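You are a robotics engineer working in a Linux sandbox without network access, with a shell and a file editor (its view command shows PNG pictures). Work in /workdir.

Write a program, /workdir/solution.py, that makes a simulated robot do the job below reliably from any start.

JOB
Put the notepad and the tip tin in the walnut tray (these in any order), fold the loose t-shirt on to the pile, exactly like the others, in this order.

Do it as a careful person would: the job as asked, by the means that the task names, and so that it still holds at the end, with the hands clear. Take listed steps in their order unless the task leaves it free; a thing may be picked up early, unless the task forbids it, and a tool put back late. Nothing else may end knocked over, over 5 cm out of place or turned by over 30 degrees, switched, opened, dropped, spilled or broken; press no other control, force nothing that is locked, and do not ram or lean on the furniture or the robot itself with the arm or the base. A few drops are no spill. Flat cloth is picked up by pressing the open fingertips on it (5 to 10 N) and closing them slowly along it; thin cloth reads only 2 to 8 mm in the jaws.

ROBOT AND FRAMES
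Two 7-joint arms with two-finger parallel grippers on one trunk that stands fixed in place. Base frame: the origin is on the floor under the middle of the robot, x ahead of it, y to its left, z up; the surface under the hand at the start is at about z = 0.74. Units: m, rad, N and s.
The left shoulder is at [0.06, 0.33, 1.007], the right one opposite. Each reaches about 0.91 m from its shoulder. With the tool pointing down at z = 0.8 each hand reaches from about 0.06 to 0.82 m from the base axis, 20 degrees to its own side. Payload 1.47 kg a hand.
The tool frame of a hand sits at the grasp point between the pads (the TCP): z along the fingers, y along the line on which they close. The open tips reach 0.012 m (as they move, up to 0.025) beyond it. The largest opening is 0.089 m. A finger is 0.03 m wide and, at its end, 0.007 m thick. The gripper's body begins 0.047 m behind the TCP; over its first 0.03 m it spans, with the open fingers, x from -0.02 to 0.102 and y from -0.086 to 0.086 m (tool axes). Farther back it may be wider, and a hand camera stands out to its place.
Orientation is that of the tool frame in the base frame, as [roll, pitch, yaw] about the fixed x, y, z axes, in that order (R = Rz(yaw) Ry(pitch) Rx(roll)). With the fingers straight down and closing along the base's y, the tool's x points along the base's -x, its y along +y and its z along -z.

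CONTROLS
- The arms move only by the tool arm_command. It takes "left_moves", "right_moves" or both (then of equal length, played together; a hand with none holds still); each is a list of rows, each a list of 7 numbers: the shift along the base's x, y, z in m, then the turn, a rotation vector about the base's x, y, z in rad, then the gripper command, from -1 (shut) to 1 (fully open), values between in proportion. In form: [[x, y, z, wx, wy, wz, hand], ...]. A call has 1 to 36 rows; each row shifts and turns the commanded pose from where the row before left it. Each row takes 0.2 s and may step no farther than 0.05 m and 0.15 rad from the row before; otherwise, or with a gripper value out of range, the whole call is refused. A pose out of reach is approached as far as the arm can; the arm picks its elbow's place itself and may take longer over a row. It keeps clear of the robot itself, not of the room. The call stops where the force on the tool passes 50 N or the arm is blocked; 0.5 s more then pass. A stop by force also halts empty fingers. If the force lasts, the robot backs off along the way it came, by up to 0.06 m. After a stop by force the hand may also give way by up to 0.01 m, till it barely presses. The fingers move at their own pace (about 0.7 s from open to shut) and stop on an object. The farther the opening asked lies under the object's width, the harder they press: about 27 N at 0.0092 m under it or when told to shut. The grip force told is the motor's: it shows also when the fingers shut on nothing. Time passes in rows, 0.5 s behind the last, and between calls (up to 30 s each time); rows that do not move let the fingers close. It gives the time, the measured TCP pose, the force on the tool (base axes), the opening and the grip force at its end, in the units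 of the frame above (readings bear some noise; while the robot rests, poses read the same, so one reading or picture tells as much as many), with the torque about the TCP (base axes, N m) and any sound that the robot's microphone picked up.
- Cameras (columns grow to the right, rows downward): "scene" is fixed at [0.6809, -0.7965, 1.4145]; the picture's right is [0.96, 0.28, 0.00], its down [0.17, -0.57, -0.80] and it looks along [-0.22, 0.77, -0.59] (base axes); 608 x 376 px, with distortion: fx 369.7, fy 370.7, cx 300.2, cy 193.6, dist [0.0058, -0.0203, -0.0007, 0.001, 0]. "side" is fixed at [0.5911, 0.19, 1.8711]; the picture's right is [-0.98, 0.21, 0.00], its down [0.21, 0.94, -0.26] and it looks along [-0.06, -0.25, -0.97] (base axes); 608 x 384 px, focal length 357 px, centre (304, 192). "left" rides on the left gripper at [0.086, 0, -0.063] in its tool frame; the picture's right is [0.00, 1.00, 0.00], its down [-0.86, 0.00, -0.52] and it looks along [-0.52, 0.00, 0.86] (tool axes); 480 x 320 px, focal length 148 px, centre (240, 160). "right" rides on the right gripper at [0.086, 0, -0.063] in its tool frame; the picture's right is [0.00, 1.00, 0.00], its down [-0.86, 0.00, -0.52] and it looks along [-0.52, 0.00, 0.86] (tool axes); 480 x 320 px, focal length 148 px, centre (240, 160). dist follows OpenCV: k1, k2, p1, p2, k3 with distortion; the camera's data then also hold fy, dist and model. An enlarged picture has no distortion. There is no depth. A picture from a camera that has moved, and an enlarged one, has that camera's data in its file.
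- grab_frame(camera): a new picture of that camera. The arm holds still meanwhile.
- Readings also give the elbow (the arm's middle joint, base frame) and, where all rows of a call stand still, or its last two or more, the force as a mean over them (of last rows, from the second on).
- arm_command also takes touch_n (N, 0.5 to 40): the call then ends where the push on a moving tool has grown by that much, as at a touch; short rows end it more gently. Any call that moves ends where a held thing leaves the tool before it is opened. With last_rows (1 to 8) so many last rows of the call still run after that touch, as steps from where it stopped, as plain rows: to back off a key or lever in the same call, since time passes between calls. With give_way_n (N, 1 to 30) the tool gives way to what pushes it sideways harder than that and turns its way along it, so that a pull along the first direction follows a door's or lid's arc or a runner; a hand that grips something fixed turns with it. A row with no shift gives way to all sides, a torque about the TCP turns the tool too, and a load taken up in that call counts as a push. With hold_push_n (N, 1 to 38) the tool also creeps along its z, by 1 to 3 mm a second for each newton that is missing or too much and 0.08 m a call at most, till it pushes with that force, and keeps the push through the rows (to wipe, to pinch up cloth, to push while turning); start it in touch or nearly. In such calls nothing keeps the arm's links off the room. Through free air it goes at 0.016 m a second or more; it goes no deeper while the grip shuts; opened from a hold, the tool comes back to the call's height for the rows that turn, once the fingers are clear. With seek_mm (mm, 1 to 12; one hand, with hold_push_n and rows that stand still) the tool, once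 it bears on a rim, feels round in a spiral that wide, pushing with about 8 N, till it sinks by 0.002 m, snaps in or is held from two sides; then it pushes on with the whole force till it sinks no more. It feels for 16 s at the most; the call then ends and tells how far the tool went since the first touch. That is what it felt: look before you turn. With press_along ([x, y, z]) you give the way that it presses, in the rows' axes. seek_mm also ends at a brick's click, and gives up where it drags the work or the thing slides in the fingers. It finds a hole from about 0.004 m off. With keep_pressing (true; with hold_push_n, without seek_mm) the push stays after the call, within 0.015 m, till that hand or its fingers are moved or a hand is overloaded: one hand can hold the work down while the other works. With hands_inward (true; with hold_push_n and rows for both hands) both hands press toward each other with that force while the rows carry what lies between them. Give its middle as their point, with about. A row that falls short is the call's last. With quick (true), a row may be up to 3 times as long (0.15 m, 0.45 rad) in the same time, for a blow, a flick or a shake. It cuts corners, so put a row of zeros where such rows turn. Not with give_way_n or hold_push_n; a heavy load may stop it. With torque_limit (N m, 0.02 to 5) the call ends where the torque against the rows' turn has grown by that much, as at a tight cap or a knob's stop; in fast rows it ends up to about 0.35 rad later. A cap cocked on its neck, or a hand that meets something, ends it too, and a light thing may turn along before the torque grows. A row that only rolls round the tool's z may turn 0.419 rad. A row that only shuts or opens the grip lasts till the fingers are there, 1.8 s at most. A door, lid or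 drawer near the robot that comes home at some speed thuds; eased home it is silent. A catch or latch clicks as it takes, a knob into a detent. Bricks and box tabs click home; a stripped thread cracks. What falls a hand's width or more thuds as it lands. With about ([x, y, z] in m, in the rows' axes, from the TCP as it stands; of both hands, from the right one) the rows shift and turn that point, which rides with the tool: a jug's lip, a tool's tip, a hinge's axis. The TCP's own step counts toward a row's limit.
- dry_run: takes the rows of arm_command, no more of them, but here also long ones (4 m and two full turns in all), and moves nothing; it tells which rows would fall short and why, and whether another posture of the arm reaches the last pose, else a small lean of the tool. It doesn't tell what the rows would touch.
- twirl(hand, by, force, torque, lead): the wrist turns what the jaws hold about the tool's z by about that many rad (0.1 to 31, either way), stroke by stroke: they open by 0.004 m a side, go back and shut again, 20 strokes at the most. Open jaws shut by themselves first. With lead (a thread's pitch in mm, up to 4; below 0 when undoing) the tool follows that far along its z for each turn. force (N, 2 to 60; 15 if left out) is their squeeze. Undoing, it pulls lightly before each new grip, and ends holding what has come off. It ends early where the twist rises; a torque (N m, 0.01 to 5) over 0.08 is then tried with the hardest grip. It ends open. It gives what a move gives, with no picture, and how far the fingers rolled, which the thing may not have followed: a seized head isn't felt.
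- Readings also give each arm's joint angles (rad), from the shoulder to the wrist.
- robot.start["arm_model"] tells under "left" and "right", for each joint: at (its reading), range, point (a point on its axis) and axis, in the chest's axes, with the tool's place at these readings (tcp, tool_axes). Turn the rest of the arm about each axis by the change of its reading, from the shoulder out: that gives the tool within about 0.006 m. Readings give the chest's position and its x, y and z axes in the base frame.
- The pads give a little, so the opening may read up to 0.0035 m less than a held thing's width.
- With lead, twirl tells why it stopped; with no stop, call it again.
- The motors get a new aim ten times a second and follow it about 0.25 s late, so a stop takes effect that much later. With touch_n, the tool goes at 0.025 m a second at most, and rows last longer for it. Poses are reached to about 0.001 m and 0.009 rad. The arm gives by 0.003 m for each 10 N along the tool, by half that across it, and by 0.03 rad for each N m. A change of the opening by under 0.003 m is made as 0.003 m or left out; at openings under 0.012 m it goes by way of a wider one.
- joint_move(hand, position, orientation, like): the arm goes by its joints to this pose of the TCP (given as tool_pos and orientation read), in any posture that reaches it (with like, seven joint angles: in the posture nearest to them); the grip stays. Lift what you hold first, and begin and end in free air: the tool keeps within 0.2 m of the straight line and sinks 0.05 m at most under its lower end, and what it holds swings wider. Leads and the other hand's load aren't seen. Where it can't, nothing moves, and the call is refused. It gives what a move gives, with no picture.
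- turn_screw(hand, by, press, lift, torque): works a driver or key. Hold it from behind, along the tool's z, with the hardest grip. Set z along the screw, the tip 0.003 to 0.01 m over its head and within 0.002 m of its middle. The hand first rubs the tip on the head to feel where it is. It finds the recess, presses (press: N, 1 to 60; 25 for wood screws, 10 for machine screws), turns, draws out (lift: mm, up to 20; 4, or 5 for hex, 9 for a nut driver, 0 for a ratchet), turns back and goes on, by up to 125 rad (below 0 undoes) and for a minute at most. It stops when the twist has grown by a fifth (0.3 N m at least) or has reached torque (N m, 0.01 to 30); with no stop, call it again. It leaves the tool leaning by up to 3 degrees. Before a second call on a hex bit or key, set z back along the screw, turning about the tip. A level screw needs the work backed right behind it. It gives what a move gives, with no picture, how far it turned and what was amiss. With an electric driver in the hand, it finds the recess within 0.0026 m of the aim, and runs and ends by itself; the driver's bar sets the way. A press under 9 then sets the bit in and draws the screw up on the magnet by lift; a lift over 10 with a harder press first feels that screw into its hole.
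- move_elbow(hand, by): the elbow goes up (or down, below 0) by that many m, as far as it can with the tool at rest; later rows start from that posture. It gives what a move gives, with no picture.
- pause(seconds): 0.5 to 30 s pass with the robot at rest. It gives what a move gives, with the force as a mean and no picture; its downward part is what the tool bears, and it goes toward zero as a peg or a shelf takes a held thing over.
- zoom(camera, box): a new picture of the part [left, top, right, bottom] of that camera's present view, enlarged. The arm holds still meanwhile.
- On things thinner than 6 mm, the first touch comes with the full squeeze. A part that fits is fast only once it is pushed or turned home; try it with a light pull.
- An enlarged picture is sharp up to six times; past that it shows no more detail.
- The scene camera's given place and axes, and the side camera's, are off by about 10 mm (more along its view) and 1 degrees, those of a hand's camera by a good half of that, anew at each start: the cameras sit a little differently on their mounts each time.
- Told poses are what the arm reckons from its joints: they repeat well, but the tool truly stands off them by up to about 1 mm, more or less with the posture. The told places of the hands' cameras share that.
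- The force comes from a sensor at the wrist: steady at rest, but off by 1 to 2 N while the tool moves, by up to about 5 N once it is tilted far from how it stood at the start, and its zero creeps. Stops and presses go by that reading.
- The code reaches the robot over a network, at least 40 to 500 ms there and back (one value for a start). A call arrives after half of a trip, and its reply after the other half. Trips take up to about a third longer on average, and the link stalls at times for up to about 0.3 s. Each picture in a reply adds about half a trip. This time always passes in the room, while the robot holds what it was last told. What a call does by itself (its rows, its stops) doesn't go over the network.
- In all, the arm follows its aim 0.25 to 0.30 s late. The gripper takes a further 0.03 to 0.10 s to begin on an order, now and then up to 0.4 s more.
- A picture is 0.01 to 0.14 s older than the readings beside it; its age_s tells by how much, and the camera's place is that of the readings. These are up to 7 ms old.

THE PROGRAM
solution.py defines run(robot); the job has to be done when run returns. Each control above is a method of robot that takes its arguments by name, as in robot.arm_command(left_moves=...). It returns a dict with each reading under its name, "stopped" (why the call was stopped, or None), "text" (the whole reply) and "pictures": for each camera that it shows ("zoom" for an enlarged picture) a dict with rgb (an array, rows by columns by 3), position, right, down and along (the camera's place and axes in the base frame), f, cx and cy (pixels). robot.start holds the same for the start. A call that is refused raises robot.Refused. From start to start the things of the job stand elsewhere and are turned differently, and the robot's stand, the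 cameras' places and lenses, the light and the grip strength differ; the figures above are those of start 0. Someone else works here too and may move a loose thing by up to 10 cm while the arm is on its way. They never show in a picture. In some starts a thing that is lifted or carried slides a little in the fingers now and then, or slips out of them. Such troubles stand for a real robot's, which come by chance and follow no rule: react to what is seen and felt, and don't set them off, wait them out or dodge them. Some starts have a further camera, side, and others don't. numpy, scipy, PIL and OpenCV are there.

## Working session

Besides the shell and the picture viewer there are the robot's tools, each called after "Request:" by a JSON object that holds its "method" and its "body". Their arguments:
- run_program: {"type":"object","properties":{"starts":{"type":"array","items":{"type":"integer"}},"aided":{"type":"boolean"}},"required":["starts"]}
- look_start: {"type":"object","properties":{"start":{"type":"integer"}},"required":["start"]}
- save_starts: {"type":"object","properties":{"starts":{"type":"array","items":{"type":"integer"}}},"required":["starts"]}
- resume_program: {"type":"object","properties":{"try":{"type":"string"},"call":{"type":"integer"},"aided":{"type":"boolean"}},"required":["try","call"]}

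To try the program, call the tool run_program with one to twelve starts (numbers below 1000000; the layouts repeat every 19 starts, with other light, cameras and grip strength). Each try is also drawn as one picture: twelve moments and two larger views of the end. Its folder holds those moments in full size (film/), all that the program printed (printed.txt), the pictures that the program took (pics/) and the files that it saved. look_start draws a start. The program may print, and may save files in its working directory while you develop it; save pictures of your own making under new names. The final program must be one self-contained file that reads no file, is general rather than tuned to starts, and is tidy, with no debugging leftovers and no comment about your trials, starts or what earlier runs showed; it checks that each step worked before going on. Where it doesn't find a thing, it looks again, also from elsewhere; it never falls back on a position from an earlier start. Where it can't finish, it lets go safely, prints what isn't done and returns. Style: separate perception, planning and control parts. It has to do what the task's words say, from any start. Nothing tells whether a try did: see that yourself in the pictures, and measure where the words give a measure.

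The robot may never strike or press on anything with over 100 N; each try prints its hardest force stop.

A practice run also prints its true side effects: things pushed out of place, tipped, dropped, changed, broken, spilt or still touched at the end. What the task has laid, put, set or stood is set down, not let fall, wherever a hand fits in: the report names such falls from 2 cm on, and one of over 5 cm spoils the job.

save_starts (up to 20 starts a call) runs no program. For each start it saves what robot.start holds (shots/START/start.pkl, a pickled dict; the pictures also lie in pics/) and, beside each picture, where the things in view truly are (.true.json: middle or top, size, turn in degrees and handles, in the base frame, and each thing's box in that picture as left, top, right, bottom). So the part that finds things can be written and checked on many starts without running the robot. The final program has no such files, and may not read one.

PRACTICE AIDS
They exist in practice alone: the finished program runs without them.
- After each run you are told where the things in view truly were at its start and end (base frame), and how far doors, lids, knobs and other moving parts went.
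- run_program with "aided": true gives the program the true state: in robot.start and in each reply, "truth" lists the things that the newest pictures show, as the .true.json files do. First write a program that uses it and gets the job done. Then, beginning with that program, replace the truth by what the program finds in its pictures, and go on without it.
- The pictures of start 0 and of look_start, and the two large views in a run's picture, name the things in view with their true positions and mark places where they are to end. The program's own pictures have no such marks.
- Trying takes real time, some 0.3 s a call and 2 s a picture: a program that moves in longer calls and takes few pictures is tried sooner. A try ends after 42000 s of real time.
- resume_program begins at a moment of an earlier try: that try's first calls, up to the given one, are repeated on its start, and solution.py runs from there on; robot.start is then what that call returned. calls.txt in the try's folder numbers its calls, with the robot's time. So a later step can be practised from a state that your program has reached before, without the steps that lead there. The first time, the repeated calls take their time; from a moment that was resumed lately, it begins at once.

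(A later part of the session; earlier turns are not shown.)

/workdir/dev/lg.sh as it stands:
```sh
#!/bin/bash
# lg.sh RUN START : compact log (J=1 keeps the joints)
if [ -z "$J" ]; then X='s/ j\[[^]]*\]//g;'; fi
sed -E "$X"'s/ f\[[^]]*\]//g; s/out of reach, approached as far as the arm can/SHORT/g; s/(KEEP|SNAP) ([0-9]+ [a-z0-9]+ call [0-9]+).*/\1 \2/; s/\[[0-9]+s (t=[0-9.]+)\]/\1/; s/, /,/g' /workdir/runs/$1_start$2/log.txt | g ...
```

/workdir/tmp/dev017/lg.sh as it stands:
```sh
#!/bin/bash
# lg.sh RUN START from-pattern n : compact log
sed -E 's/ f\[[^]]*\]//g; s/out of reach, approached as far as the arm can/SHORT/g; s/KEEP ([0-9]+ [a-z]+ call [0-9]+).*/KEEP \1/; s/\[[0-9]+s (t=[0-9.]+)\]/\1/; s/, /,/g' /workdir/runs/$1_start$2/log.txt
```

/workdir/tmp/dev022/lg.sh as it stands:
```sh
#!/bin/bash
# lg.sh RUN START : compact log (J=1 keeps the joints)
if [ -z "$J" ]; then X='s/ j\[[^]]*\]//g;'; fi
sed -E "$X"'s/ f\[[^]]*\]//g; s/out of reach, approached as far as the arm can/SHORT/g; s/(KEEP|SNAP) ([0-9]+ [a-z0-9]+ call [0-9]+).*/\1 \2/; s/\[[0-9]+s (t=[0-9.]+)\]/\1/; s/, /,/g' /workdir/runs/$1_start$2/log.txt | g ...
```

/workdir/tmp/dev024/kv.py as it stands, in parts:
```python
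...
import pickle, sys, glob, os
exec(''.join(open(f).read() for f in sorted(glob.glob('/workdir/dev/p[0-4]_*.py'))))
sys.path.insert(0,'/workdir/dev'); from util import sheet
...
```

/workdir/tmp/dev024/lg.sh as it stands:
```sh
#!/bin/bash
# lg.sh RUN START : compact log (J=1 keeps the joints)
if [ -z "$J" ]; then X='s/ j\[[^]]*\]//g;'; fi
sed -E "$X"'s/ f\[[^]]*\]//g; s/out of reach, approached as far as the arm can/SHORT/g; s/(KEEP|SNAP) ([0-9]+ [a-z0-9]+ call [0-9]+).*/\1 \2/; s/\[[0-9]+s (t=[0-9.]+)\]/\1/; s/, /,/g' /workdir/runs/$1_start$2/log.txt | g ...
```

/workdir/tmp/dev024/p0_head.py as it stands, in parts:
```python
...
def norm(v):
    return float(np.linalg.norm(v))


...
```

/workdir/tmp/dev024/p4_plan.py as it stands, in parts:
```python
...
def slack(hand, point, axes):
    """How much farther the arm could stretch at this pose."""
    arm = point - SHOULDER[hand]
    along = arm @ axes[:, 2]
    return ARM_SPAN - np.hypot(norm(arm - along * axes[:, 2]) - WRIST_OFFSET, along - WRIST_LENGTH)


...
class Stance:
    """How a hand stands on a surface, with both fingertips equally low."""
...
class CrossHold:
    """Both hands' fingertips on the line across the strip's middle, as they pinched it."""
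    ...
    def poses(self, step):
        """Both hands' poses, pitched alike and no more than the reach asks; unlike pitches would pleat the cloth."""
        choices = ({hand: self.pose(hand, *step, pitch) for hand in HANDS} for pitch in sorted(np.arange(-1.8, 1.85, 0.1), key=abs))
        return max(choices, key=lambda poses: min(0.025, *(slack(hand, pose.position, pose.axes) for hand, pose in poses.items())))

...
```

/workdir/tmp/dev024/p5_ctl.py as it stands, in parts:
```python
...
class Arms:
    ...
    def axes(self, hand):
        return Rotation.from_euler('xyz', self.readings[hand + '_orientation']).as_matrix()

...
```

View /workdir/tmp/a.png

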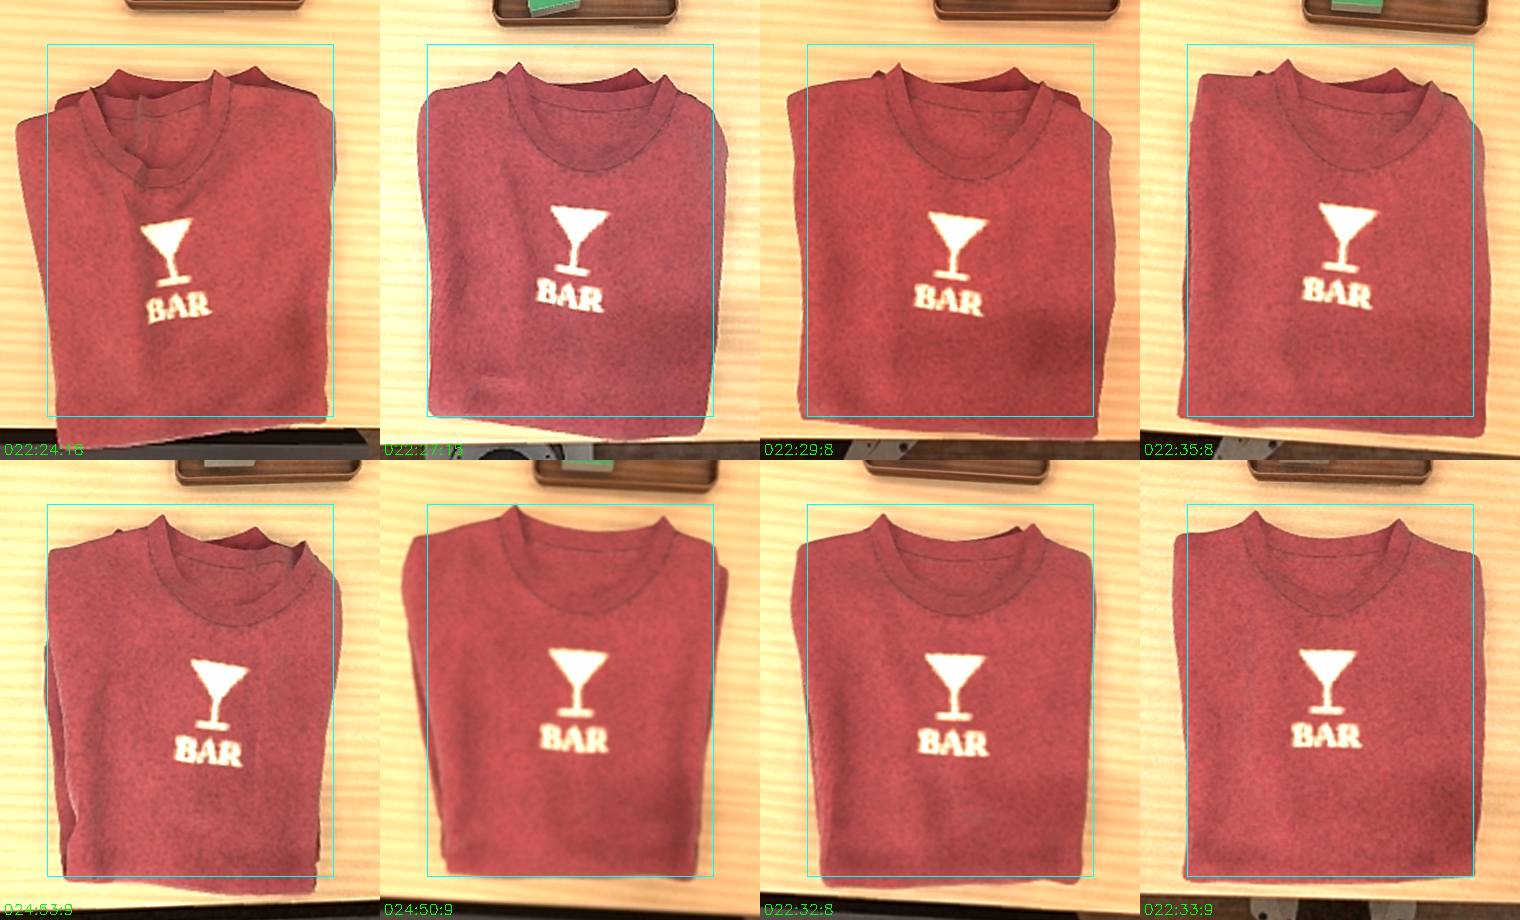

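```bash
cd /workdir; C=6 python3 dev/kv.py 024 line,diag 40 41 42 44 46 47; grep -h -E "diagonal|MISHAP|take up|tip " runs/024_start4[0-7]/log.txt | cut -c1-150 | head -70
```

```text
    tip tin Box(centre=([ 0.615, -0.329]), size=(0.05, 0.05), yaw=1.5707) 0.78 Box(centre=([ 0.862, -0.339]), size=(0.1271, 0.1986), yaw=0.0121)
    tip tin Box(centre=([ 0.866, -0.389]), size=(0.05, 0.048), yaw=1.5707) 0.74 Box(centre=([ 0.863, -0.339]), size=(0.1264, 0.1995), yaw=0.0240)
    tip [0.535 0.557] Stance(xy=([0.554, 0.371]), yaw=1.0287, lean=0.0)
    diagonal 0.7160 -0.1197 0.7939 0.7939
    MISHAP it did not open out face up
    tip [ 0.695 -0.06 ] Stance(xy=([ 0.667, -0.114]), yaw=-1.6431, lean=0.3500)
    tip [ 0.456 -0.042] Stance(xy=([ 0.462, -0.02 ]), yaw=-1.8747, lean=0.0)
    diagonal 0.7596 -0.1197 0.7939 0.7939
    MISHAP it did not open out face up
    tip [0.386 0.249] Stance(xy=([0.488, 0.362]), yaw=-0.2500, lean=0.0)
    tip [0.472 0.017] Stance(xy=([0.457, 0.04 ]), yaw=0.7021, lean=0.0)
    diagonal 0.7398 -0.1197 0.7939 0.7939
    MISHAP it did not open out face up
    tip tin Box(centre=([ 0.868, -0.389]), size=(0.05, 0.048), yaw=1.5707) 0.74 Box(centre=([ 0.859, -0.344]), size=(0.126, 0.196), yaw=0.0)
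    tip tin Box(centre=([ 0.664, -0.291]), size=(0.05, 0.048), yaw=1.5707) 0.78 Box(centre=([ 0.911, -0.291]), size=(0.126, 0.198), yaw=0.0)
    tip tin Box(centre=([ 0.912, -0.345]), size=(0.05, 0.048), yaw=1.5707) 0.74 Box(centre=([ 0.911, -0.292]), size=(0.1259, 0.1959), yaw=0.0)
    tip [0.604 0.589] Stance(xy=([0.608, 0.406]), yaw=1.1128, lean=0.0)
    diagonal 0.7642 -0.0718 0.8329 0.8329
    on diagonal 0.0183 -0.0030 0.0615 1.0823
    MISHAP the cloth could not be pinched
    tip tin Box(centre=([ 0.912, -0.343]), size=(0.05, 0.048), yaw=1.5707) 0.74 Box(centre=([ 0.911, -0.291]), size=(0.126, 0.198), yaw=0.0)
    tip tin Box(centre=([ 0.555, -0.327]), size=(0.05, 0.046), yaw=1.5707) 0.78 Box(centre=([ 0.81 , -0.287]), size=(0.1279, 0.1979), yaw=0.0)
    tip tin Box(centre=([ 0.815, -0.338]), size=(0.052, 0.05), yaw=1.5707) 0.74 Box(centre=([ 0.809, -0.288]), size=(0.1259, 0.1999), yaw=0.0)
    tip [0.507 0.668] Stance(xy=([0.512, 0.474]), yaw=1.1544, lean=0.0)
    diagonal 0.7131 -0.1129 0.7439 0.7439
    MISHAP it did not open out face up
    tip [ 0.627 -0.064] Stance(xy=([ 0.762, -0.1  ]), yaw=-0.6577, lean=0.55)
    tip [0.472 0.141] Stance(xy=([0.498, 0.164]), yaw=-0.7043, lean=0.0)
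    diagonal 0.6813 -0.1129 0.7439 0.7439
    MISHAP it did not open out face up
    tip [0.361 0.221] Stance(xy=([0.548, 0.233]), yaw=-1.3345, lean=0.0)
    tip [0.476 0.122] Stance(xy=([0.477, 0.143]), yaw=-1.7532, lean=0.0)
    diagonal 0.7578 -0.1129 0.7439 0.7439
    MISHAP it did not open out face up
    tip tin Box(centre=([ 0.815, -0.339]), size=(0.05, 0.05), yaw=1.5707) 0.74 Box(centre=([ 0.81 , -0.288]), size=(0.1270, 0.1997), yaw=0.0136)
    tip tin Box(centre=([ 0.565, -0.325]), size=(0.05, 0.046), yaw=1.5707) 0.78 Box(centre=([ 0.81 , -0.391]), size=(0.128, 0.198), yaw=0.0)
    tip tin Box(centre=([ 0.813, -0.448]), size=(0.0609, 0.0522), yaw=1.1659) 0.74 Box(centre=([ 0.81 , -0.391]), size=(0.128, 0.198), yaw=0.0)
    tip [0.594 0.453] Stance(xy=([0.603, 0.277]), yaw=1.0007, lean=0.0)
    diagonal 0.7258 -0.1440 0.7479 0.7479
    MISHAP it did not open out face up
    tip [ 0.633 -0.08 ] Stance(xy=([0.519, 0.017]), yaw=-0.5857, lean=0.0)
    tip [0.476 0.137] Stance(xy=([0.476, 0.159]), yaw=-1.7855, lean=0.0)
    diagonal 0.7683 -0.1440 0.7479 0.7479
    MISHAP it did not open out face up
    take up -1 [ 0.532 -0.031] [0.658 0.753] 0.4305
    tip [0.53  0.091] Stance(xy=([0.53 , 0.112]), yaw=-1.3421, lean=0.0)
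    MISHAP a move ended early (stopped in row 6 (left hand): the held thing left the tool; the commanded pose is now the measured one)
    tip tin Box(centre=([ 0.815, -0.446]), size=(0.056, 0.05), yaw=1.5707) 0.74 Box(centre=([ 0.81 , -0.391]), size=(0.128, 0.198), yaw=0.0)
    tip tin Box(centre=([ 0.661, -0.209]), size=(0.05, 0.046), yaw=1.5707) 0.78 Box(centre=([ 0.91 , -0.192]), size=(0.128, 0.196), yaw=0.0)
    tip tin Box(centre=([ 0.911, -0.244]), size=(0.052, 0.05), yaw=1.5707) 0.74 Box(centre=([ 0.91 , -0.192]), size=(0.128, 0.196), yaw=0.0)
    tip [0.597 0.755] Stance(xy=([0.586, 0.563]), yaw=1.2587, lean=0.0)
    diagonal 0.7350 -0.0055 0.7967 0.7967
    MISHAP it did not open out face up
    tip [0.679 0.076] Stance(xy=([0.836, 0.05 ]), yaw=-0.7761, lean=0.6000)
    tip [0.516 0.205] Stance(xy=([0.485, 0.223]), yaw=0.8873, lean=0.0)
    diagonal 0.7493 -0.0055 0.7967 0.7967
    on diagonal 0.0434 -0.0260 0.0452 0.8458
    MISHAP it does not lie flat
    tip tin Box(centre=([ 0.91 , -0.244]), size=(0.052, 0.048), yaw=1.5707) 0.74 Box(centre=([ 0.911, -0.191]), size=(0.1259, 0.1979), yaw=0.0)
    tip tin Box(centre=([ 0.496, -0.248]), size=(0.0509, 0.0480), yaw=2.3561) 0.78 Box(centre=([ 0.761, -0.242]), size=(0.1299, 0.1999), yaw=0.0)
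    tip tin Box(centre=([ 0.771, -0.297]), size=(0.054, 0.05), yaw=1.5707) 0.74 Box(centre=([ 0.762, -0.242]), size=(0.1279, 0.1999), yaw=0.0)
    tip [0.471 0.684] Stance(xy=([0.506, 0.492]), yaw=0.9006, lean=0.0)
    diagonal 0.7782 -0.06 0.72 0.72
    on diagonal 0.0597 -0.0030 0.0518 1.0658
    MISHAP a hand does not get along its way
    tip tin Box(centre=([ 0.771, -0.297]), size=(0.054, 0.05), yaw=1.5707) 0.74 Box(centre=([ 0.762, -0.242]), size=(0.128, 0.2), yaw=0.0)
```

View /workdir/tmp/a.png

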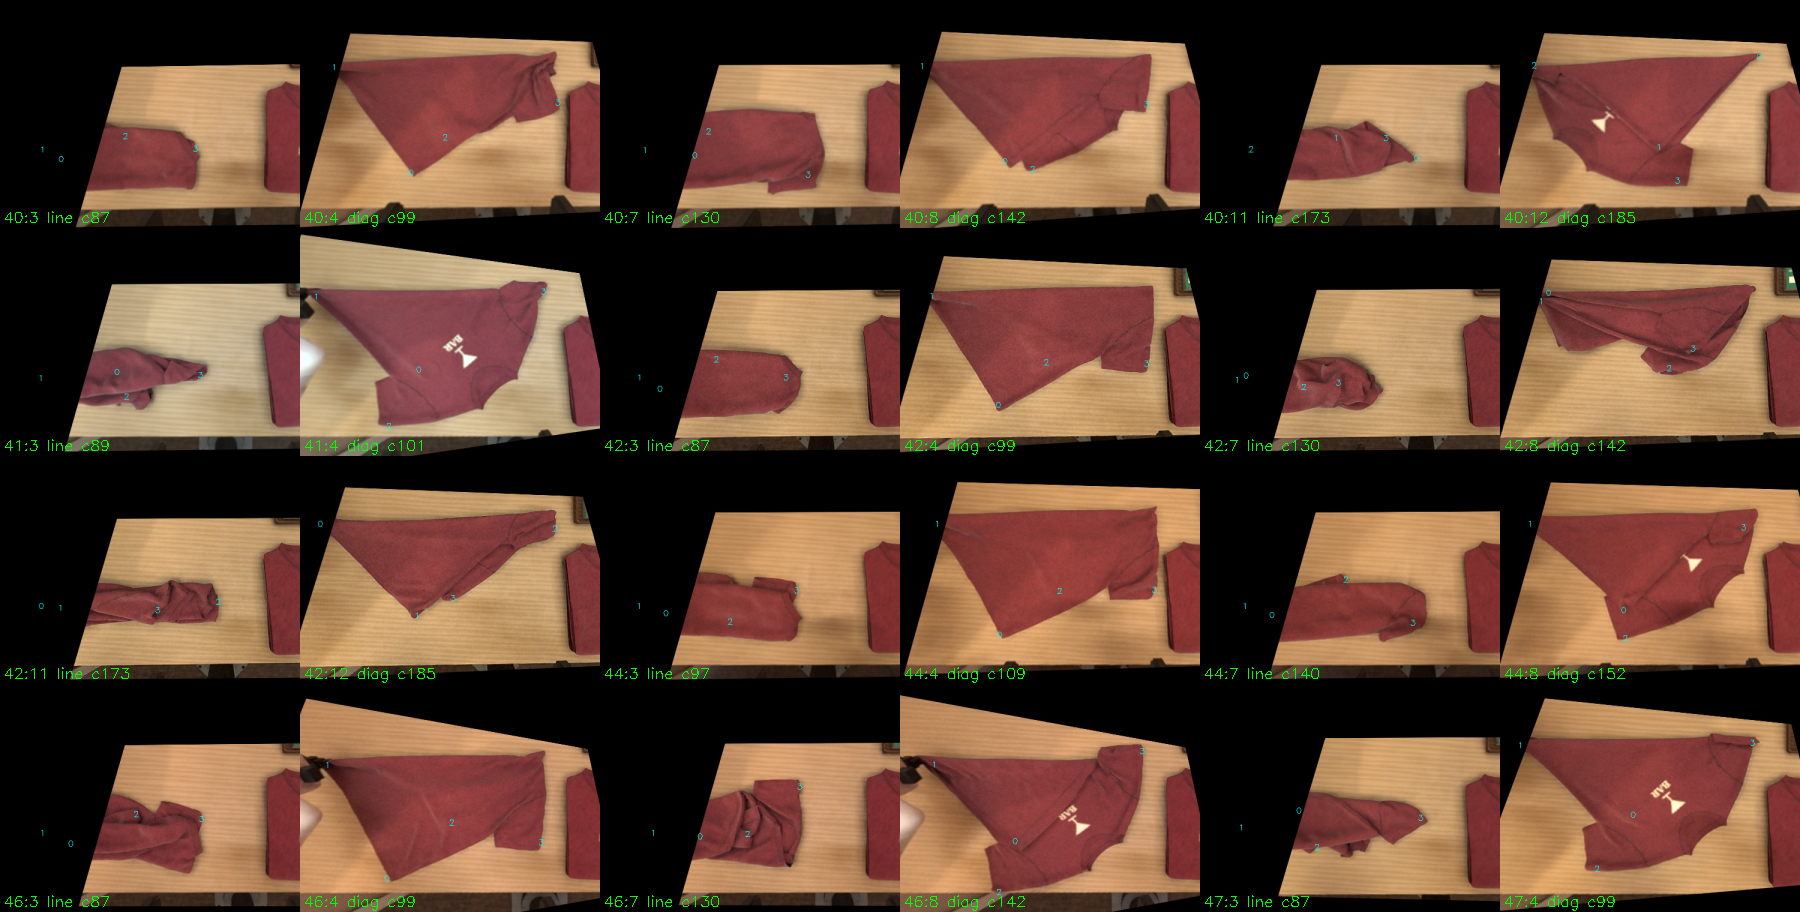

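```bash
cd /workdir; J=1 dev/lg.sh 024 47 | sed -n '/^    cross/,/MISHAP/p' | cut -c1-330 | awk 'NR<16 || NR%4==0'; for s in 53 50; do J=1 dev/lg.sh 024 $s | sed -n '/^    cross/,/HANG/p' | cut -c1-300; done
```

```text
    cross {'left': Stance(xy=([0.556,0.324]),yaw=0.0613,lean=-0.3),'right': Stance(xy=([0.406,0.315]),yaw=0.0613,lean=0.25)}
    dry ok
141 t=289.8  | [0.556,0.324,0.825] w0.0547 j[-0.3,0.5,0.4,1.8,-0.2,1.2,0.2] | [0.405,0.316,0.825] w0.0547 j[1.0,1.1,0.3,0.9,-0.5,1.1,1.3]
142 t=293.6  | [0.556,0.324,0.773] w0.0547 j[-0.3,0.6,0.3,1.8,-0.2,1.1,0.2] | [0.406,0.314,0.772] w0.0547 j[1.0,1.1,0.2,0.9,-0.5,1.0,1.3]
143 t=297.2  | [0.556,0.325,0.772] w0.0071 j[-0.3,0.6,0.3,1.8,-0.2,1.1,0.2] | [0.409,0.317,0.772] w0.0085 j[1.0,1.1,0.2,0.9,-0.5,1.0,1.3]
144 t=298.3  | [0.554,0.324,0.788] w0.0071 j[-0.3,0.6,0.4,1.8,-0.2,1.1,0.2] | [0.408,0.314,0.782] w0.0071 j[1.0,1.1,0.2,0.9,-0.5,1.1,1.3]
145 t=301.3  right hand SHORT: row 9 (row 9: the arm is stretched; short by 0.004 m and 0.052 rad) | [0.582,0.275,1.066] w0.0069 j[-0.3,0.4,0.4,1.3,0.1,1.7,0.3] | [0.436,0.245,1.063] w0.0071 j[1.0,0.9,0.2,0.4,-0.5,1.7,0.9]
146 t=303.2  right hand SHORT: row 1 (row 1: the arm is stretched; short by 0.007 m and 0.105 rad) | [0.58,0.273,1.071] w0.0069 j[-0.4,0.3,0.5,1.3,0.2,1.7,0.2] | [0.436,0.245,1.063] w0.0071 j[1.1,0.9,0.2,0.4,-0.5,1.7,0.9]
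147 t=304.6  right hand SHORT: row 1 (row 1: the arm is stretched; short by 0.008 m and 0.105 rad) | [0.579,0.273,1.075] w0.0069 j[-0.4,0.3,0.5,1.4,0.2,1.6,0.2] | [0.435,0.244,1.063] w0.0069 j[1.1,1.0,0.2,0.4,-0.5,1.7,0.9]
148 t=306.0  right hand SHORT: row 1 (row 1: the arm is stretched; short by 0.007 m and 0.087 rad) | [0.578,0.271,1.078] w0.0064 j[-0.4,0.3,0.5,1.4,0.3,1.6,0.2] | [0.434,0.242,1.063] w0.0069 j[1.1,1.0,0.2,0.3,-0.5,1.7,0.9]
149 t=307.1  right hand SHORT: row 1 (row 1: the arm is stretched; short by 0.007 m and 0.105 rad) | [0.578,0.272,1.08] w0.0064 j[-0.4,0.3,0.5,1.4,0.3,1.6,0.2] | [0.434,0.242,1.064] w0.0069 j[1.1,0.9,0.2,0.4,-0.5,1.7,0.9]
150 t=308.5  right hand SHORT: row 1 (row 1: the arm is stretched; short by 0.007 m and 0.087 rad) | [0.577,0.272,1.08] w0.0064 j[-0.5,0.3,0.5,1.4,0.3,1.6,0.2] | [0.433,0.24,1.064] w0.0069 j[1.1,0.9,0.2,0.4,-0.5,1.7,0.9]
151 t=310.5  right hand SHORT: row 1 (row 1: the arm is stretched; short by 0.007 m and 0.087 rad) | [0.578,0.272,1.082] w0.0064 j[-0.5,0.3,0.5,1.4,0.3,1.6,0.1] | [0.433,0.239,1.064] w0.0069 j[1.1,0.9,0.2,0.4,-0.5,1.7,0.9]
152 t=311.6  right hand SHORT: row 1 (row 1: the arm is stretched; short by 0.01 m and 0.14 rad) | [0.578,0.271,1.082] w0.0064 j[-0.5,0.3,0.5,1.4,0.3,1.6,0.1] | [0.433,0.239,1.064] w0.0069 j[1.1,0.9,0.2,0.4,-0.5,1.7,0.9]
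153 t=312.8  right hand SHORT: row 1 (row 1: the arm is stretched; short by 0.01 m and 0.14 rad) | [0.577,0.271,1.084] w0.0064 j[-0.5,0.3,0.5,1.5,0.4,1.6,0.1] | [0.433,0.238,1.065] w0.0069 j[1.1,0.9,0.2,0.4,-0.5,1.7,0.8]
154 t=314.1  right hand SHORT: row 1 (row 1: the arm is stretched; short by 0.009 m and 0.122 rad) | [0.577,0.27,1.087] w0.0064 j[-0.5,0.2,0.5,1.5,0.4,1.6,0.1] | [0.432,0.238,1.065] w0.0069 j[1.1,1.0,0.2,0.3,-0.5,1.8,0.8]
158 t=319.3  right hand SHORT: row 1 (row 1: the arm is stretched; short by 0.009 m and 0.122 rad) | [0.576,0.269,1.09] w0.0064 j[-0.5,0.2,0.4,1.5,0.5,1.5,0.1] | [0.43,0.235,1.065] w0.0069 j[1.1,1.0,0.1,0.4,-0.5,1.8,0.8]
162 t=324.3  right hand SHORT: row 1 (row 1: the arm is stretched; short by 0.009 m and 0.105 rad) | [0.576,0.269,1.09] w0.0064 j[-0.5,0.2,0.4,1.5,0.5,1.5,0.0] | [0.428,0.232,1.065] w0.0069 j[1.1,0.9,0.1,0.4,-0.5,1.8,0.8]
166 t=329.2  right hand SHORT: row 1 (row 1: the arm is stretched; short by 0.009 m and 0.105 rad) | [0.576,0.268,1.091] w0.0064 j[-0.5,0.2,0.4,1.5,0.5,1.5,0.0] | [0.426,0.229,1.066] w0.0069 j[1.1,1.0,0.1,0.4,-0.5,1.8,0.8]
170 t=334.1  right hand SHORT: row 1 (row 1: the arm is stretched; short by 0.009 m and 0.087 rad) | [0.576,0.268,1.091] w0.0064 j[-0.5,0.2,0.4,1.5,0.5,1.5,0.0] | [0.425,0.226,1.067] w0.0069 j[1.2,1.0,-0.1,0.4,-0.3,1.8,0.8]
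174 t=338.8  right hand SHORT: row 1 (row 1: the arm is stretched; short by 0.011 m and 0.122 rad) | [0.575,0.268,1.096] w0.0064 j[-0.6,0.2,0.4,1.6,0.6,1.5,-0.0] | [0.424,0.223,1.067] w0.0069 j[1.2,0.9,-0.2,0.5,-0.3,1.8,0.7]
    cross {'left': Stance(xy=([0.559,0.328]),yaw=0.0559,lean=-0.3),'right': Stance(xy=([0.409,0.32 ]),yaw=0.0559,lean=0.25)}
    dry ok
154 t=245.6  | [0.558,0.328,0.823] w0.0545 j[-0.4,0.5,0.4,1.8,-0.2,1.2,0.2] | [0.409,0.319,0.822] w0.0548 j[1.0,1.1,0.3,0.8,-0.5,1.2,1.3]
155 t=248.9  | [0.56,0.328,0.774] w0.0548 j[-0.3,0.6,0.4,1.8,-0.2,1.1,0.2] | [0.409,0.321,0.776] w0.0548 j[1.0,1.2,0.3,0.8,-0.5,1.1,1.3]
156 t=256.9  | [0.56,0.328,0.772] w0.0088 j[-0.3,0.6,0.4,1.8,-0.2,1.1,0.2] | [0.413,0.324,0.771] w0.0047 j[1.0,1.2,0.3,0.8,-0.5,1.1,1.3]
157 t=257.8  | [0.558,0.328,0.786] w0.0075 j[-0.4,0.6,0.4,1.8,-0.2,1.1,0.2] | [0.412,0.322,0.784] w0.0045 j[1.0,1.2,0.3,0.8,-0.5,1.1,1.3]
158 t=260.4  | [0.558,0.328,0.786] w0.0075 j[-0.4,0.6,0.4,1.8,-0.2,1.1,0.2] | [0.41,0.32,0.803] w0.0548 j[1.0,1.1,0.3,0.8,-0.5,1.1,1.3]
159 t=262.2  | [0.558,0.328,0.786] w0.0075 j[-0.4,0.6,0.4,1.8,-0.2,1.1,0.2] | [0.409,0.32,0.773] w0.0548 j[1.0,1.2,0.3,0.8,-0.5,1.1,1.3]
160 t=265.5  | [0.558,0.328,0.786] w0.0075 j[-0.4,0.6,0.4,1.8,-0.2,1.1,0.2] | [0.412,0.322,0.772] w0.0075 j[1.0,1.2,0.3,0.8,-0.5,1.1,1.3]
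161 t=266.5  | [0.558,0.328,0.786] w0.0075 j[-0.4,0.6,0.4,1.8,-0.2,1.1,0.2] | [0.411,0.32,0.785] w0.0073 j[1.0,1.1,0.3,0.8,-0.5,1.1,1.3]
162 t=269.4  | [0.571,0.242,1.194] w0.0073 j[-0.3,0.5,0.4,0.8,0.3,2.0,0.7] | [0.44,0.16,1.193] w0.0073 j[0.9,0.5,0.3,0.8,-0.6,1.7,0.5]
163 t=271.0 touch | [0.575,0.244,1.193] w0.0073 j[-0.4,0.6,0.7,0.8,0.2,2.0,0.8] | [0.436,0.156,1.194] w0.0073 j[0.9,0.5,0.3,0.8,-0.6,1.7,0.5]
    dry ok
    gap 0.1521 out [ 0.221 -0.006  0.396] [ 0.529 -0.388 -0.755] [ 0.556  0.311 -0.771]
165 t=273.6  | [0.533,0.067,1.195] w0.0067 j[-0.1,0.3,0.6,1.1,0.2,1.7,1.8] | [0.498,-0.084,1.196] w0.0073 j[0.3,-0.0,0.1,1.5,0.3,1.5,-1.0]
166 t=276.3  | [0.643,-0.128,1.176] w0.0067 j[0.4,0.5,0.5,1.1,-0.3,0.9,2.3] | [0.639,-0.286,1.175] w0.0073 j[0.1,-0.1,-0.2,1.8,0.4,0.9,-1.8]
167 t=278.9  | [0.643,-0.128,1.176] w0.0067 j[0.4,0.5,0.5,1.1,-0.3,0.9,2.3] | [0.639,-0.285,1.175] w0.0073 j[0.1,-0.1,-0.2,1.8,0.4,0.9,-1.8]
    HANG 8 call 168 {'name': 'staff t-shirt','centre': [0.663,-0.205,1.011],'corners': [[0.728,-0.102,0.846],[0.63,-0.078,0.855],[0.618,-0.305,0.891],[0.692,-0.334,0.871]],'top_z': 1.186,'own_corners': [[0.661,-0.119,0.847],[0.664,-0.26,0.842],[0.658,-0.204,0.947],[0.691,-0.218,0.891]],'lies_open': 
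    cross {'left': Stance(xy=([0.575,0.297]),yaw=0.0861,lean=-0.3),'right': Stance(xy=([0.406,0.283]),yaw=0.0861,lean=0.25)}
    dry ok
141 t=232.2  | [0.575,0.298,0.825] w0.0548 j[-0.3,0.6,0.5,1.7,-0.2,1.2,0.3] | [0.406,0.283,0.823] w0.0545 j[0.9,0.9,0.3,1.2,-0.6,1.0,1.3]
142 t=235.7  | [0.575,0.297,0.772] w0.0548 j[-0.3,0.7,0.4,1.7,-0.2,1.1,0.3] | [0.405,0.284,0.773] w0.0545 j[0.9,1.0,0.3,1.2,-0.6,0.9,1.3]
143 t=240.0  | [0.575,0.298,0.772] w0.0085 j[-0.3,0.7,0.4,1.7,-0.2,1.1,0.3] | [0.408,0.286,0.772] w0.0080 j[0.9,1.0,0.3,1.2,-0.6,0.9,1.3]
144 t=240.8  | [0.573,0.297,0.787] w0.0080 j[-0.3,0.7,0.4,1.7,-0.2,1.1,0.3] | [0.406,0.283,0.784] w0.0067 j[0.9,1.0,0.3,1.2,-0.6,0.9,1.3]
145 t=244.3  | [0.578,0.216,1.193] w0.0075 j[-0.4,0.4,0.5,1.0,0.4,1.8,0.7] | [0.432,0.12,1.193] w0.0067 j[0.9,0.3,0.3,1.1,-0.6,1.6,0.5]
146 t=245.5 touch | [0.584,0.22,1.192] w0.0073 j[-0.4,0.4,0.5,1.0,0.4,1.8,0.7] | [0.428,0.118,1.193] w0.0067 j[0.9,0.3,0.3,1.1,-0.6,1.6,0.5]
    dry ok
    gap 0.1741 out [0.221 0.011 0.396] [ 0.558 -0.344 -0.755] [ 0.53   0.354 -0.771]
148 t=248.3  | [0.527,0.046,1.197] w0.0067 j[-0.0,0.2,0.5,1.2,0.3,1.6,1.9] | [0.501,-0.131,1.195] w0.0065 j[0.4,-0.1,-0.1,1.5,0.3,1.5,-1.1]
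149 t=251.7  | [0.636,-0.141,1.176] w0.0067 j[0.5,0.5,0.3,1.1,-0.4,0.9,2.4] | [0.646,-0.32,1.177] w0.0065 j[0.2,-0.0,-0.3,1.7,0.5,1.0,-2.0]
150 t=254.3  | [0.637,-0.141,1.176] w0.0067 j[0.5,0.5,0.3,1.1,-0.4,0.9,2.4] | [0.646,-0.32,1.176] w0.0065 j[0.2,-0.0,-0.3,1.7,0.5,1.0,-2.0]
    HANG 8 call 151 {'name': 'staff t-shirt','centre': [0.663,-0.228,1.001],'corners': [[0.724,-0.361,0.849],[0.725,-0.095,0.847],[0.621,-0.082,0.86],[0.623,-0.36,0.859]],'top_z': 1.175,'own_corners': [[0.648,-0.121,0.843],[0.66,-0.327,0.837],[0.646,-0.227,0.935],[0.669,-0.238,0.884]],'lies_open': 0
```

```bash
cd /workdir; cat > tmp/sl.py <<'E'
import glob
exec(''.join(open(f).read() for f in sorted(glob.glob('/workdir/dev/p[0-4]_*.py'))))
np.set_printoptions(precision=3,suppress=True)
CROSS_CARRY_X=0.51
for L,R in (((0.556,0.324),(0.406,0.315)),((0.559,0.328),(0.409,0.32)),((0.575,0.297),(0.406,0.283))):
    st={LEFT:Stance(np.array(L),0.06,-0.3),RIGHT:Stance(np.array(R),0.06,0.25)}
    h=CrossHold(st,norm(np.subtract(L,R))); m=np.add(L,R)/2; a=h.angle; over=np.array([0.51,m[1]])
    for step in [(at(m,0.755),a,0),(at(m,0.825),a,0),(at(over-(0,0.05),1.025),a+0.1,0.05),(at(over-(0,0.1),1.025),a+0.1,0.05),(at(over-(0,0.13),1.17),a+0.5,0.1),(at(over-(0,0.18),1.17),a+0.5,0.1)]:
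        P=h.poses(step); print(*[(k,p.position,p.axes[:,2],round(slack(k,p.position,p.axes),3)) for k,p in P.items()])
    print()
E
python3 tmp/sl.py | sed 's/array//g; s/np.float64//g'
```

```text
('left', ([0.556, 0.322, 0.78 ]), ([-0.301,  0.077, -0.951]), (0.149)) ('right', ([0.406, 0.313, 0.78 ]), ([ 0.241,  0.111, -0.964]), (0.045))
('left', ([0.556, 0.322, 0.85 ]), ([-0.301,  0.077, -0.951]), (0.14)) ('right', ([0.406, 0.313, 0.85 ]), ([ 0.241,  0.111, -0.964]), (0.041))
('left', ([0.586, 0.279, 1.05 ]), ([-0.353,  0.04 , -0.935]), (0.026)) ('right', ([0.435, 0.255, 1.05 ]), ([ 0.276,  0.143, -0.951]), (0.036))
('left', ([0.585, 0.232, 1.05 ]), ([-0.339, -0.055, -0.939]), (0.029)) ('right', ([0.435, 0.207, 1.05 ]), ([ 0.292,  0.047, -0.955]), (0.055))
('left', ([0.572, 0.237, 1.194]), ([-0.176, -0.444, -0.879]), (0.017)) ('right', ([0.44 , 0.155, 1.194]), ([ 0.439, -0.063, -0.896]), (0.018))
('left', ([0.57 , 0.189, 1.193]), ([-0.126, -0.518, -0.846]), (0.038)) ('right', ([0.439, 0.107, 1.193]), ([ 0.484, -0.142, -0.863]), (0.047))

('left', ([0.559, 0.326, 0.78 ]), ([-0.3  ,  0.078, -0.951]), (0.147)) ('right', ([0.409, 0.318, 0.78 ]), ([ 0.242,  0.111, -0.964]), (0.039))
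('left', ([0.559, 0.326, 0.85 ]), ([-0.3  ,  0.078, -0.951]), (0.138)) ('right', ([0.409, 0.318, 0.85 ]), ([ 0.242,  0.111, -0.964]), (0.036))
('left', ([0.586, 0.283, 1.05 ]), ([-0.353,  0.04 , -0.935]), (0.027)) ('right', ([0.435, 0.26 , 1.05 ]), ([ 0.277,  0.142, -0.95 ]), (0.032))
('left', ([0.585, 0.236, 1.05 ]), ([-0.339, -0.054, -0.939]), (0.029)) ('right', ([0.435, 0.212, 1.05 ]), ([ 0.292,  0.047, -0.955]), (0.051))
('left', ([0.572, 0.241, 1.194]), ([-0.178, -0.444, -0.878]), (0.016)) ('right', ([0.44 , 0.16 , 1.194]), ([ 0.438, -0.064, -0.897]), (0.014))
('left', ([0.571, 0.193, 1.193]), ([-0.128, -0.519, -0.845]), (0.038)) ('right', ([0.439, 0.112, 1.193]), ([ 0.483, -0.144, -0.864]), (0.043))

('left', ([0.575, 0.297, 0.78 ]), ([-0.295, -0.018, -0.955]), (0.132)) ('right', ([0.406, 0.283, 0.78 ]), ([ 0.247,  0.015, -0.969]), (0.052))
('left', ([0.575, 0.297, 0.85 ]), ([-0.295, -0.018, -0.955]), (0.123)) ('right', ([0.406, 0.283, 0.85 ]), ([ 0.247,  0.015, -0.969]), (0.047))
('left', ([0.594, 0.258, 1.05 ]), ([-0.321, -0.149, -0.935]), (0.031)) ('right', ([0.425, 0.227, 1.05 ]), ([ 0.309, -0.047, -0.95 ]), (0.026))
('left', ([0.594, 0.208, 1.05 ]), ([-0.321, -0.149, -0.935]), (0.028)) ('right', ([0.425, 0.177, 1.05 ]), ([ 0.309, -0.047, -0.95 ]), (0.066))
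('left', ([0.577, 0.216, 1.193]), ([-0.118, -0.516, -0.849]), (0.033)) ('right', ([0.432, 0.12 , 1.193]), ([ 0.49 , -0.135, -0.861]), (0.042))
('left', ([0.577, 0.166, 1.193]), ([-0.118, -0.516, -0.849]), (0.035)) ('right', ([0.432, 0.07 , 1.193]), ([ 0.49 , -0.135, -0.861]), (0.076))
```

```bash
cd /workdir; C=3 python3 dev/kv.py 024 see 41 46; dev/lg.sh 024 41 | sed -n '/shoulder Stance/,/^    cross/p' | cut -c1-260
```

```text
    shoulder Stance(xy=([0.457,0.296]),yaw=0.7302,lean=0.1443)
    dry ok
103 t=175.3  | [0.832,0.692,0.798] w0.0036 | [0.457,0.297,0.823] w0.0403
104 t=179.0  | [0.832,0.692,0.798] w0.0036 | [0.456,0.297,0.77] w0.0403
105 t=182.2  | [0.832,0.692,0.799] w0.0036 | [0.46,0.298,0.769] w0.0036
106 t=183.5  | [0.832,0.692,0.798] w0.0036 | [0.458,0.297,0.78] w0.0036
107 t=187.0  | [0.626,0.503,1.349] w0.0036 | [0.627,-0.001,1.299] w0.0036
108 t=190.0 touch | [0.627,0.547,1.354] w0.0036 | [0.626,-0.044,1.295] w0.0036
    side 0.5818
    dry left hand would fall short: row 4,6 (row 4: the arm is stretched; short by 0.018 m and 0.122 rad; another posture of the arm reaches the last pose)right hand would fall
    dry left hand would fall short: row 4,6 (row 4: the arm is stretched; short by 0.015 m and 0.105 rad; another posture of the arm reaches the last pose)right hand would fall
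    dry ok
112 t=196.3  | [0.348,0.58,0.783] w0.0032 | [0.394,-0.002,0.784] w0.0032
113 t=199.5  | [0.349,0.579,0.883] w0.0403 | [0.395,-0.002,0.884] w0.0403
114 t=201.9  | [0.348,0.579,0.933] w0.0887 | [0.395,-0.002,0.933] w0.0887
115 t=205.6  | [0.608,0.279,1.258] w0.0887 | [0.395,-0.002,0.934] w0.0887
116 t=207.6  | [0.608,0.278,1.257] w0.0887 | [0.48,-0.361,1.15] w0.0887
    KEEP 5 see call 117
    shirt [ 0.574 -0.075] [[-0.999 -0.001] [-0.049  0.987]] logo 1.0011 flat True collar 1.00 far shoulder 1.00 far side 1.00 hem 1.00
    dry ok
119 t=211.2  | [0.414,0.576,0.82] w0.0396 | [0.447,-0.028,0.819] w0.0400
120 t=214.9  | [0.412,0.576,0.769] w0.0396 | [0.447,-0.028,0.77] w0.0400
121 t=223.1  | [0.414,0.576,0.767] w0.0029 | [0.449,-0.027,0.767] w0.0079
122 t=224.6  | [0.412,0.576,0.783] w0.0023 | [0.447,-0.028,0.782] w0.0036
    tuck 0.127 0.128 {'left': Stance(xy=([0.413,0.576]),yaw=1.6208,lean=0.0),'right': Stance(xy=([ 0.447,-0.028]),yaw=1.6208,lean=0.0)}
123 t=226.5 touch | [0.411,0.594,0.783] w0.0023 | [0.449,-0.046,0.782] w0.0036
124 t=230.9  | [0.396,0.589,0.783] w0.0023 | [0.433,-0.045,0.784] w0.0036
125 t=233.3  | [0.396,0.589,0.883] w0.0396 | [0.432,-0.044,0.883] w0.0396
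126 t=234.9  | [0.396,0.59,0.933] w0.0887 | [0.432,-0.044,0.933] w0.0887
127 t=238.2  | [0.608,0.279,1.258] w0.0887 | [0.432,-0.044,0.933] w0.0887
128 t=241.1  | [0.608,0.279,1.258] w0.0887 | [0.481,-0.359,1.15] w0.0887
    KEEP 6 see call 129
    shirt [ 0.519 -0.087] [[-0.998  0.019] [-0.032  0.999]] logo 1.0164 flat True collar 0.64 far shoulder 1.00 far side 1.00 hem 1.00
    near fold [0.126 0.115]
    dry ok
131 t=243.8  | [0.634,0.568,0.822] w0.0400 | [0.671,-0.025,0.824] w0.0400
132 t=247.0 touch | [0.635,0.562,0.772] w0.0400 | [0.669,-0.029,0.768] w0.0400
133 t=250.6  | [0.635,0.563,0.769] w0.0023 | [0.671,-0.028,0.767] w0.0040
134 t=252.4  | [0.634,0.562,0.784] w0.0023 | [0.669,-0.03,0.781] w0.0040
    tuck -0.1295 -0.1365 {'left': Stance(xy=([0.634,0.565]),yaw=1.6028,lean=0.0),'right': Stance(xy=([ 0.67 ,-0.028]),yaw=1.6028,lean=0.0)}
135 t=254.8  | [0.633,0.582,0.784] w0.0023 | [0.67,-0.05,0.78] w0.0040
136 t=260.2  | [0.649,0.582,0.783] w0.0023 | [0.687,-0.043,0.785] w0.0040
137 t=263.4  | [0.648,0.583,0.883] w0.0403 | [0.686,-0.043,0.883] w0.0400
138 t=265.7  | [0.648,0.582,0.933] w0.0887 | [0.687,-0.043,0.933] w0.0887
139 t=267.8  | [0.608,0.278,1.258] w0.0887 | [0.686,-0.043,0.933] w0.0887
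140 t=270.2  | [0.608,0.278,1.257] w0.0887 | [0.48,-0.361,1.149] w0.0887
    KEEP 7 see call 141
    strip Box(centre=([0.529,0.591]),size=(0.68,0.286),yaw=1.6370) 0.6858 [[0.113 0.118 0.126 0.127 0.124 0.122 0.125 0.124] [0.126 0.123 0.124 0.123 0.123 0.122 0.129 0.129]]
142 t=271.8  | [0.608,0.278,1.257] w0.0887 | [0.55,-0.259,1.158] w0.0887
    pile now Box(centre=([ 0.617,-0.26 ]),size=(0.372,0.286),yaw=0.1089) was Box(centre=([ 0.618,-0.26 ]),size=(0.372,0.286),yaw=0.1116)
    shift 0.0
    cross {'left': Stance(xy=([0.624,0.276]),yaw=0.0662,lean=-0.3),'right': Stance(xy=([0.474,0.266]),yaw=0.0662,lean=0.25)}
```

View /workdir/tmp/a.png

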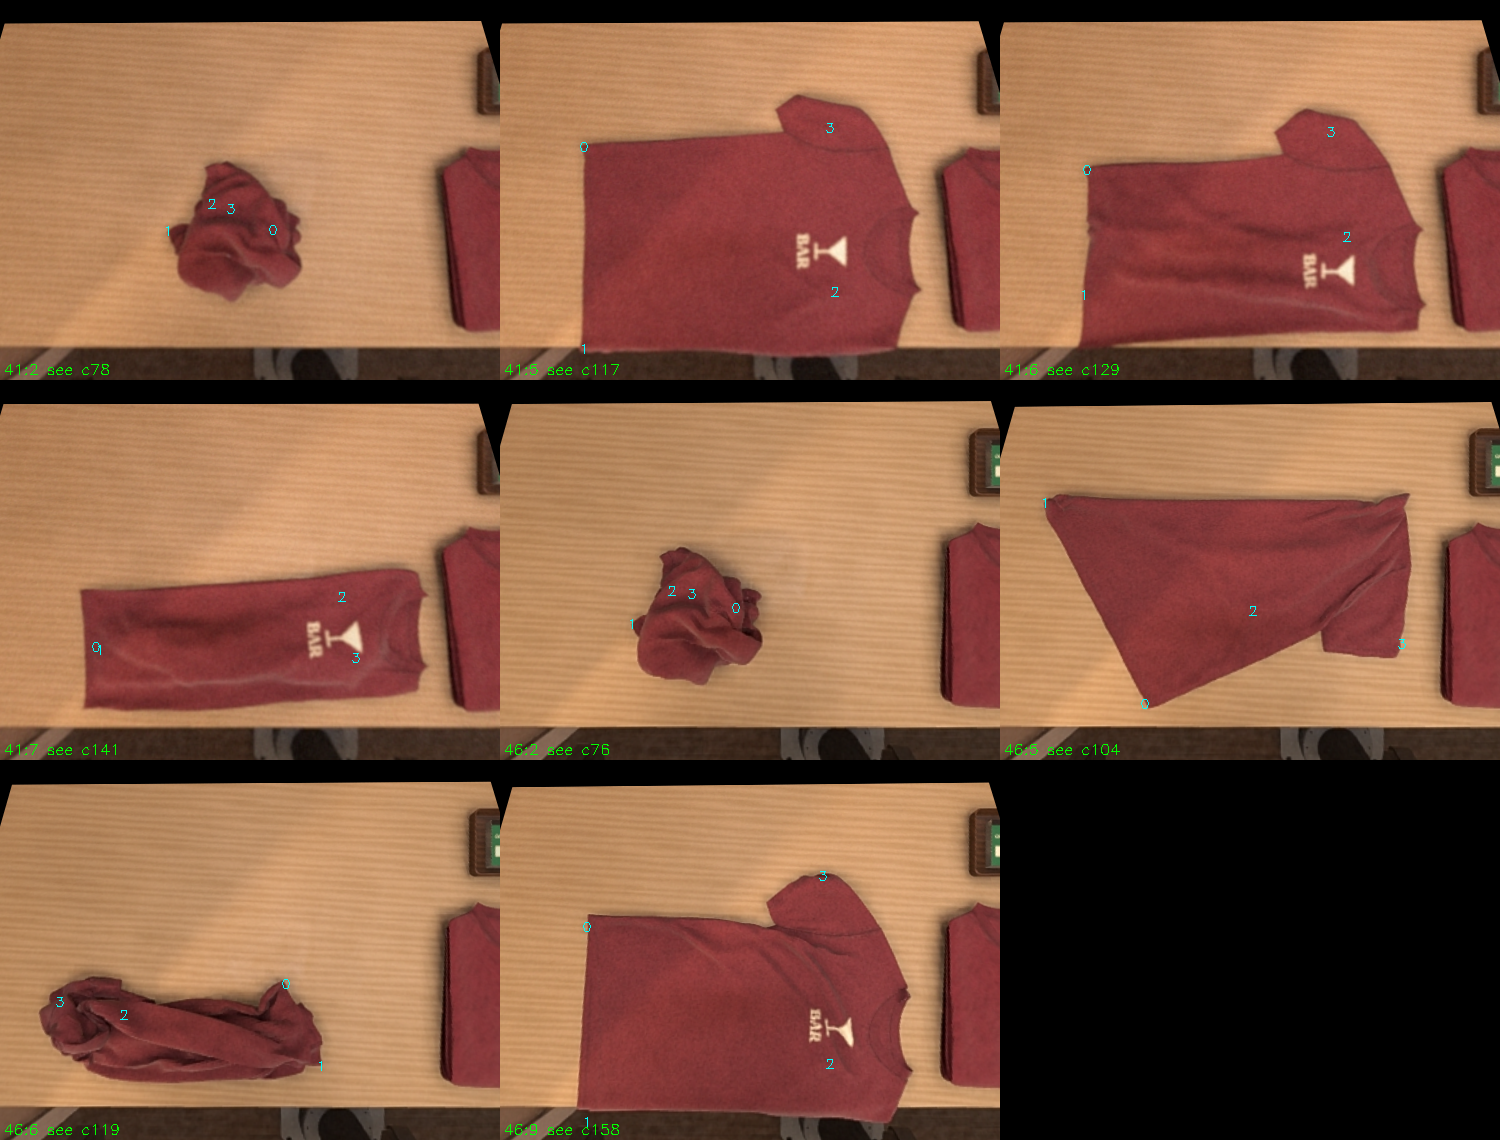

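```bash
cd /workdir; C=5 python3 dev/kv.py 022 x 21:5,6,7,15,16,17 22:5,6,7 27:12,13,14; cp tmp/a.png tmp/b.png;  C=5 python3 dev/kv.py 024 x 49:5,6,7 50:5,6,7 53:5,6,7 47:5,6,7 56:9,10,11
```

```text
(no output)
```

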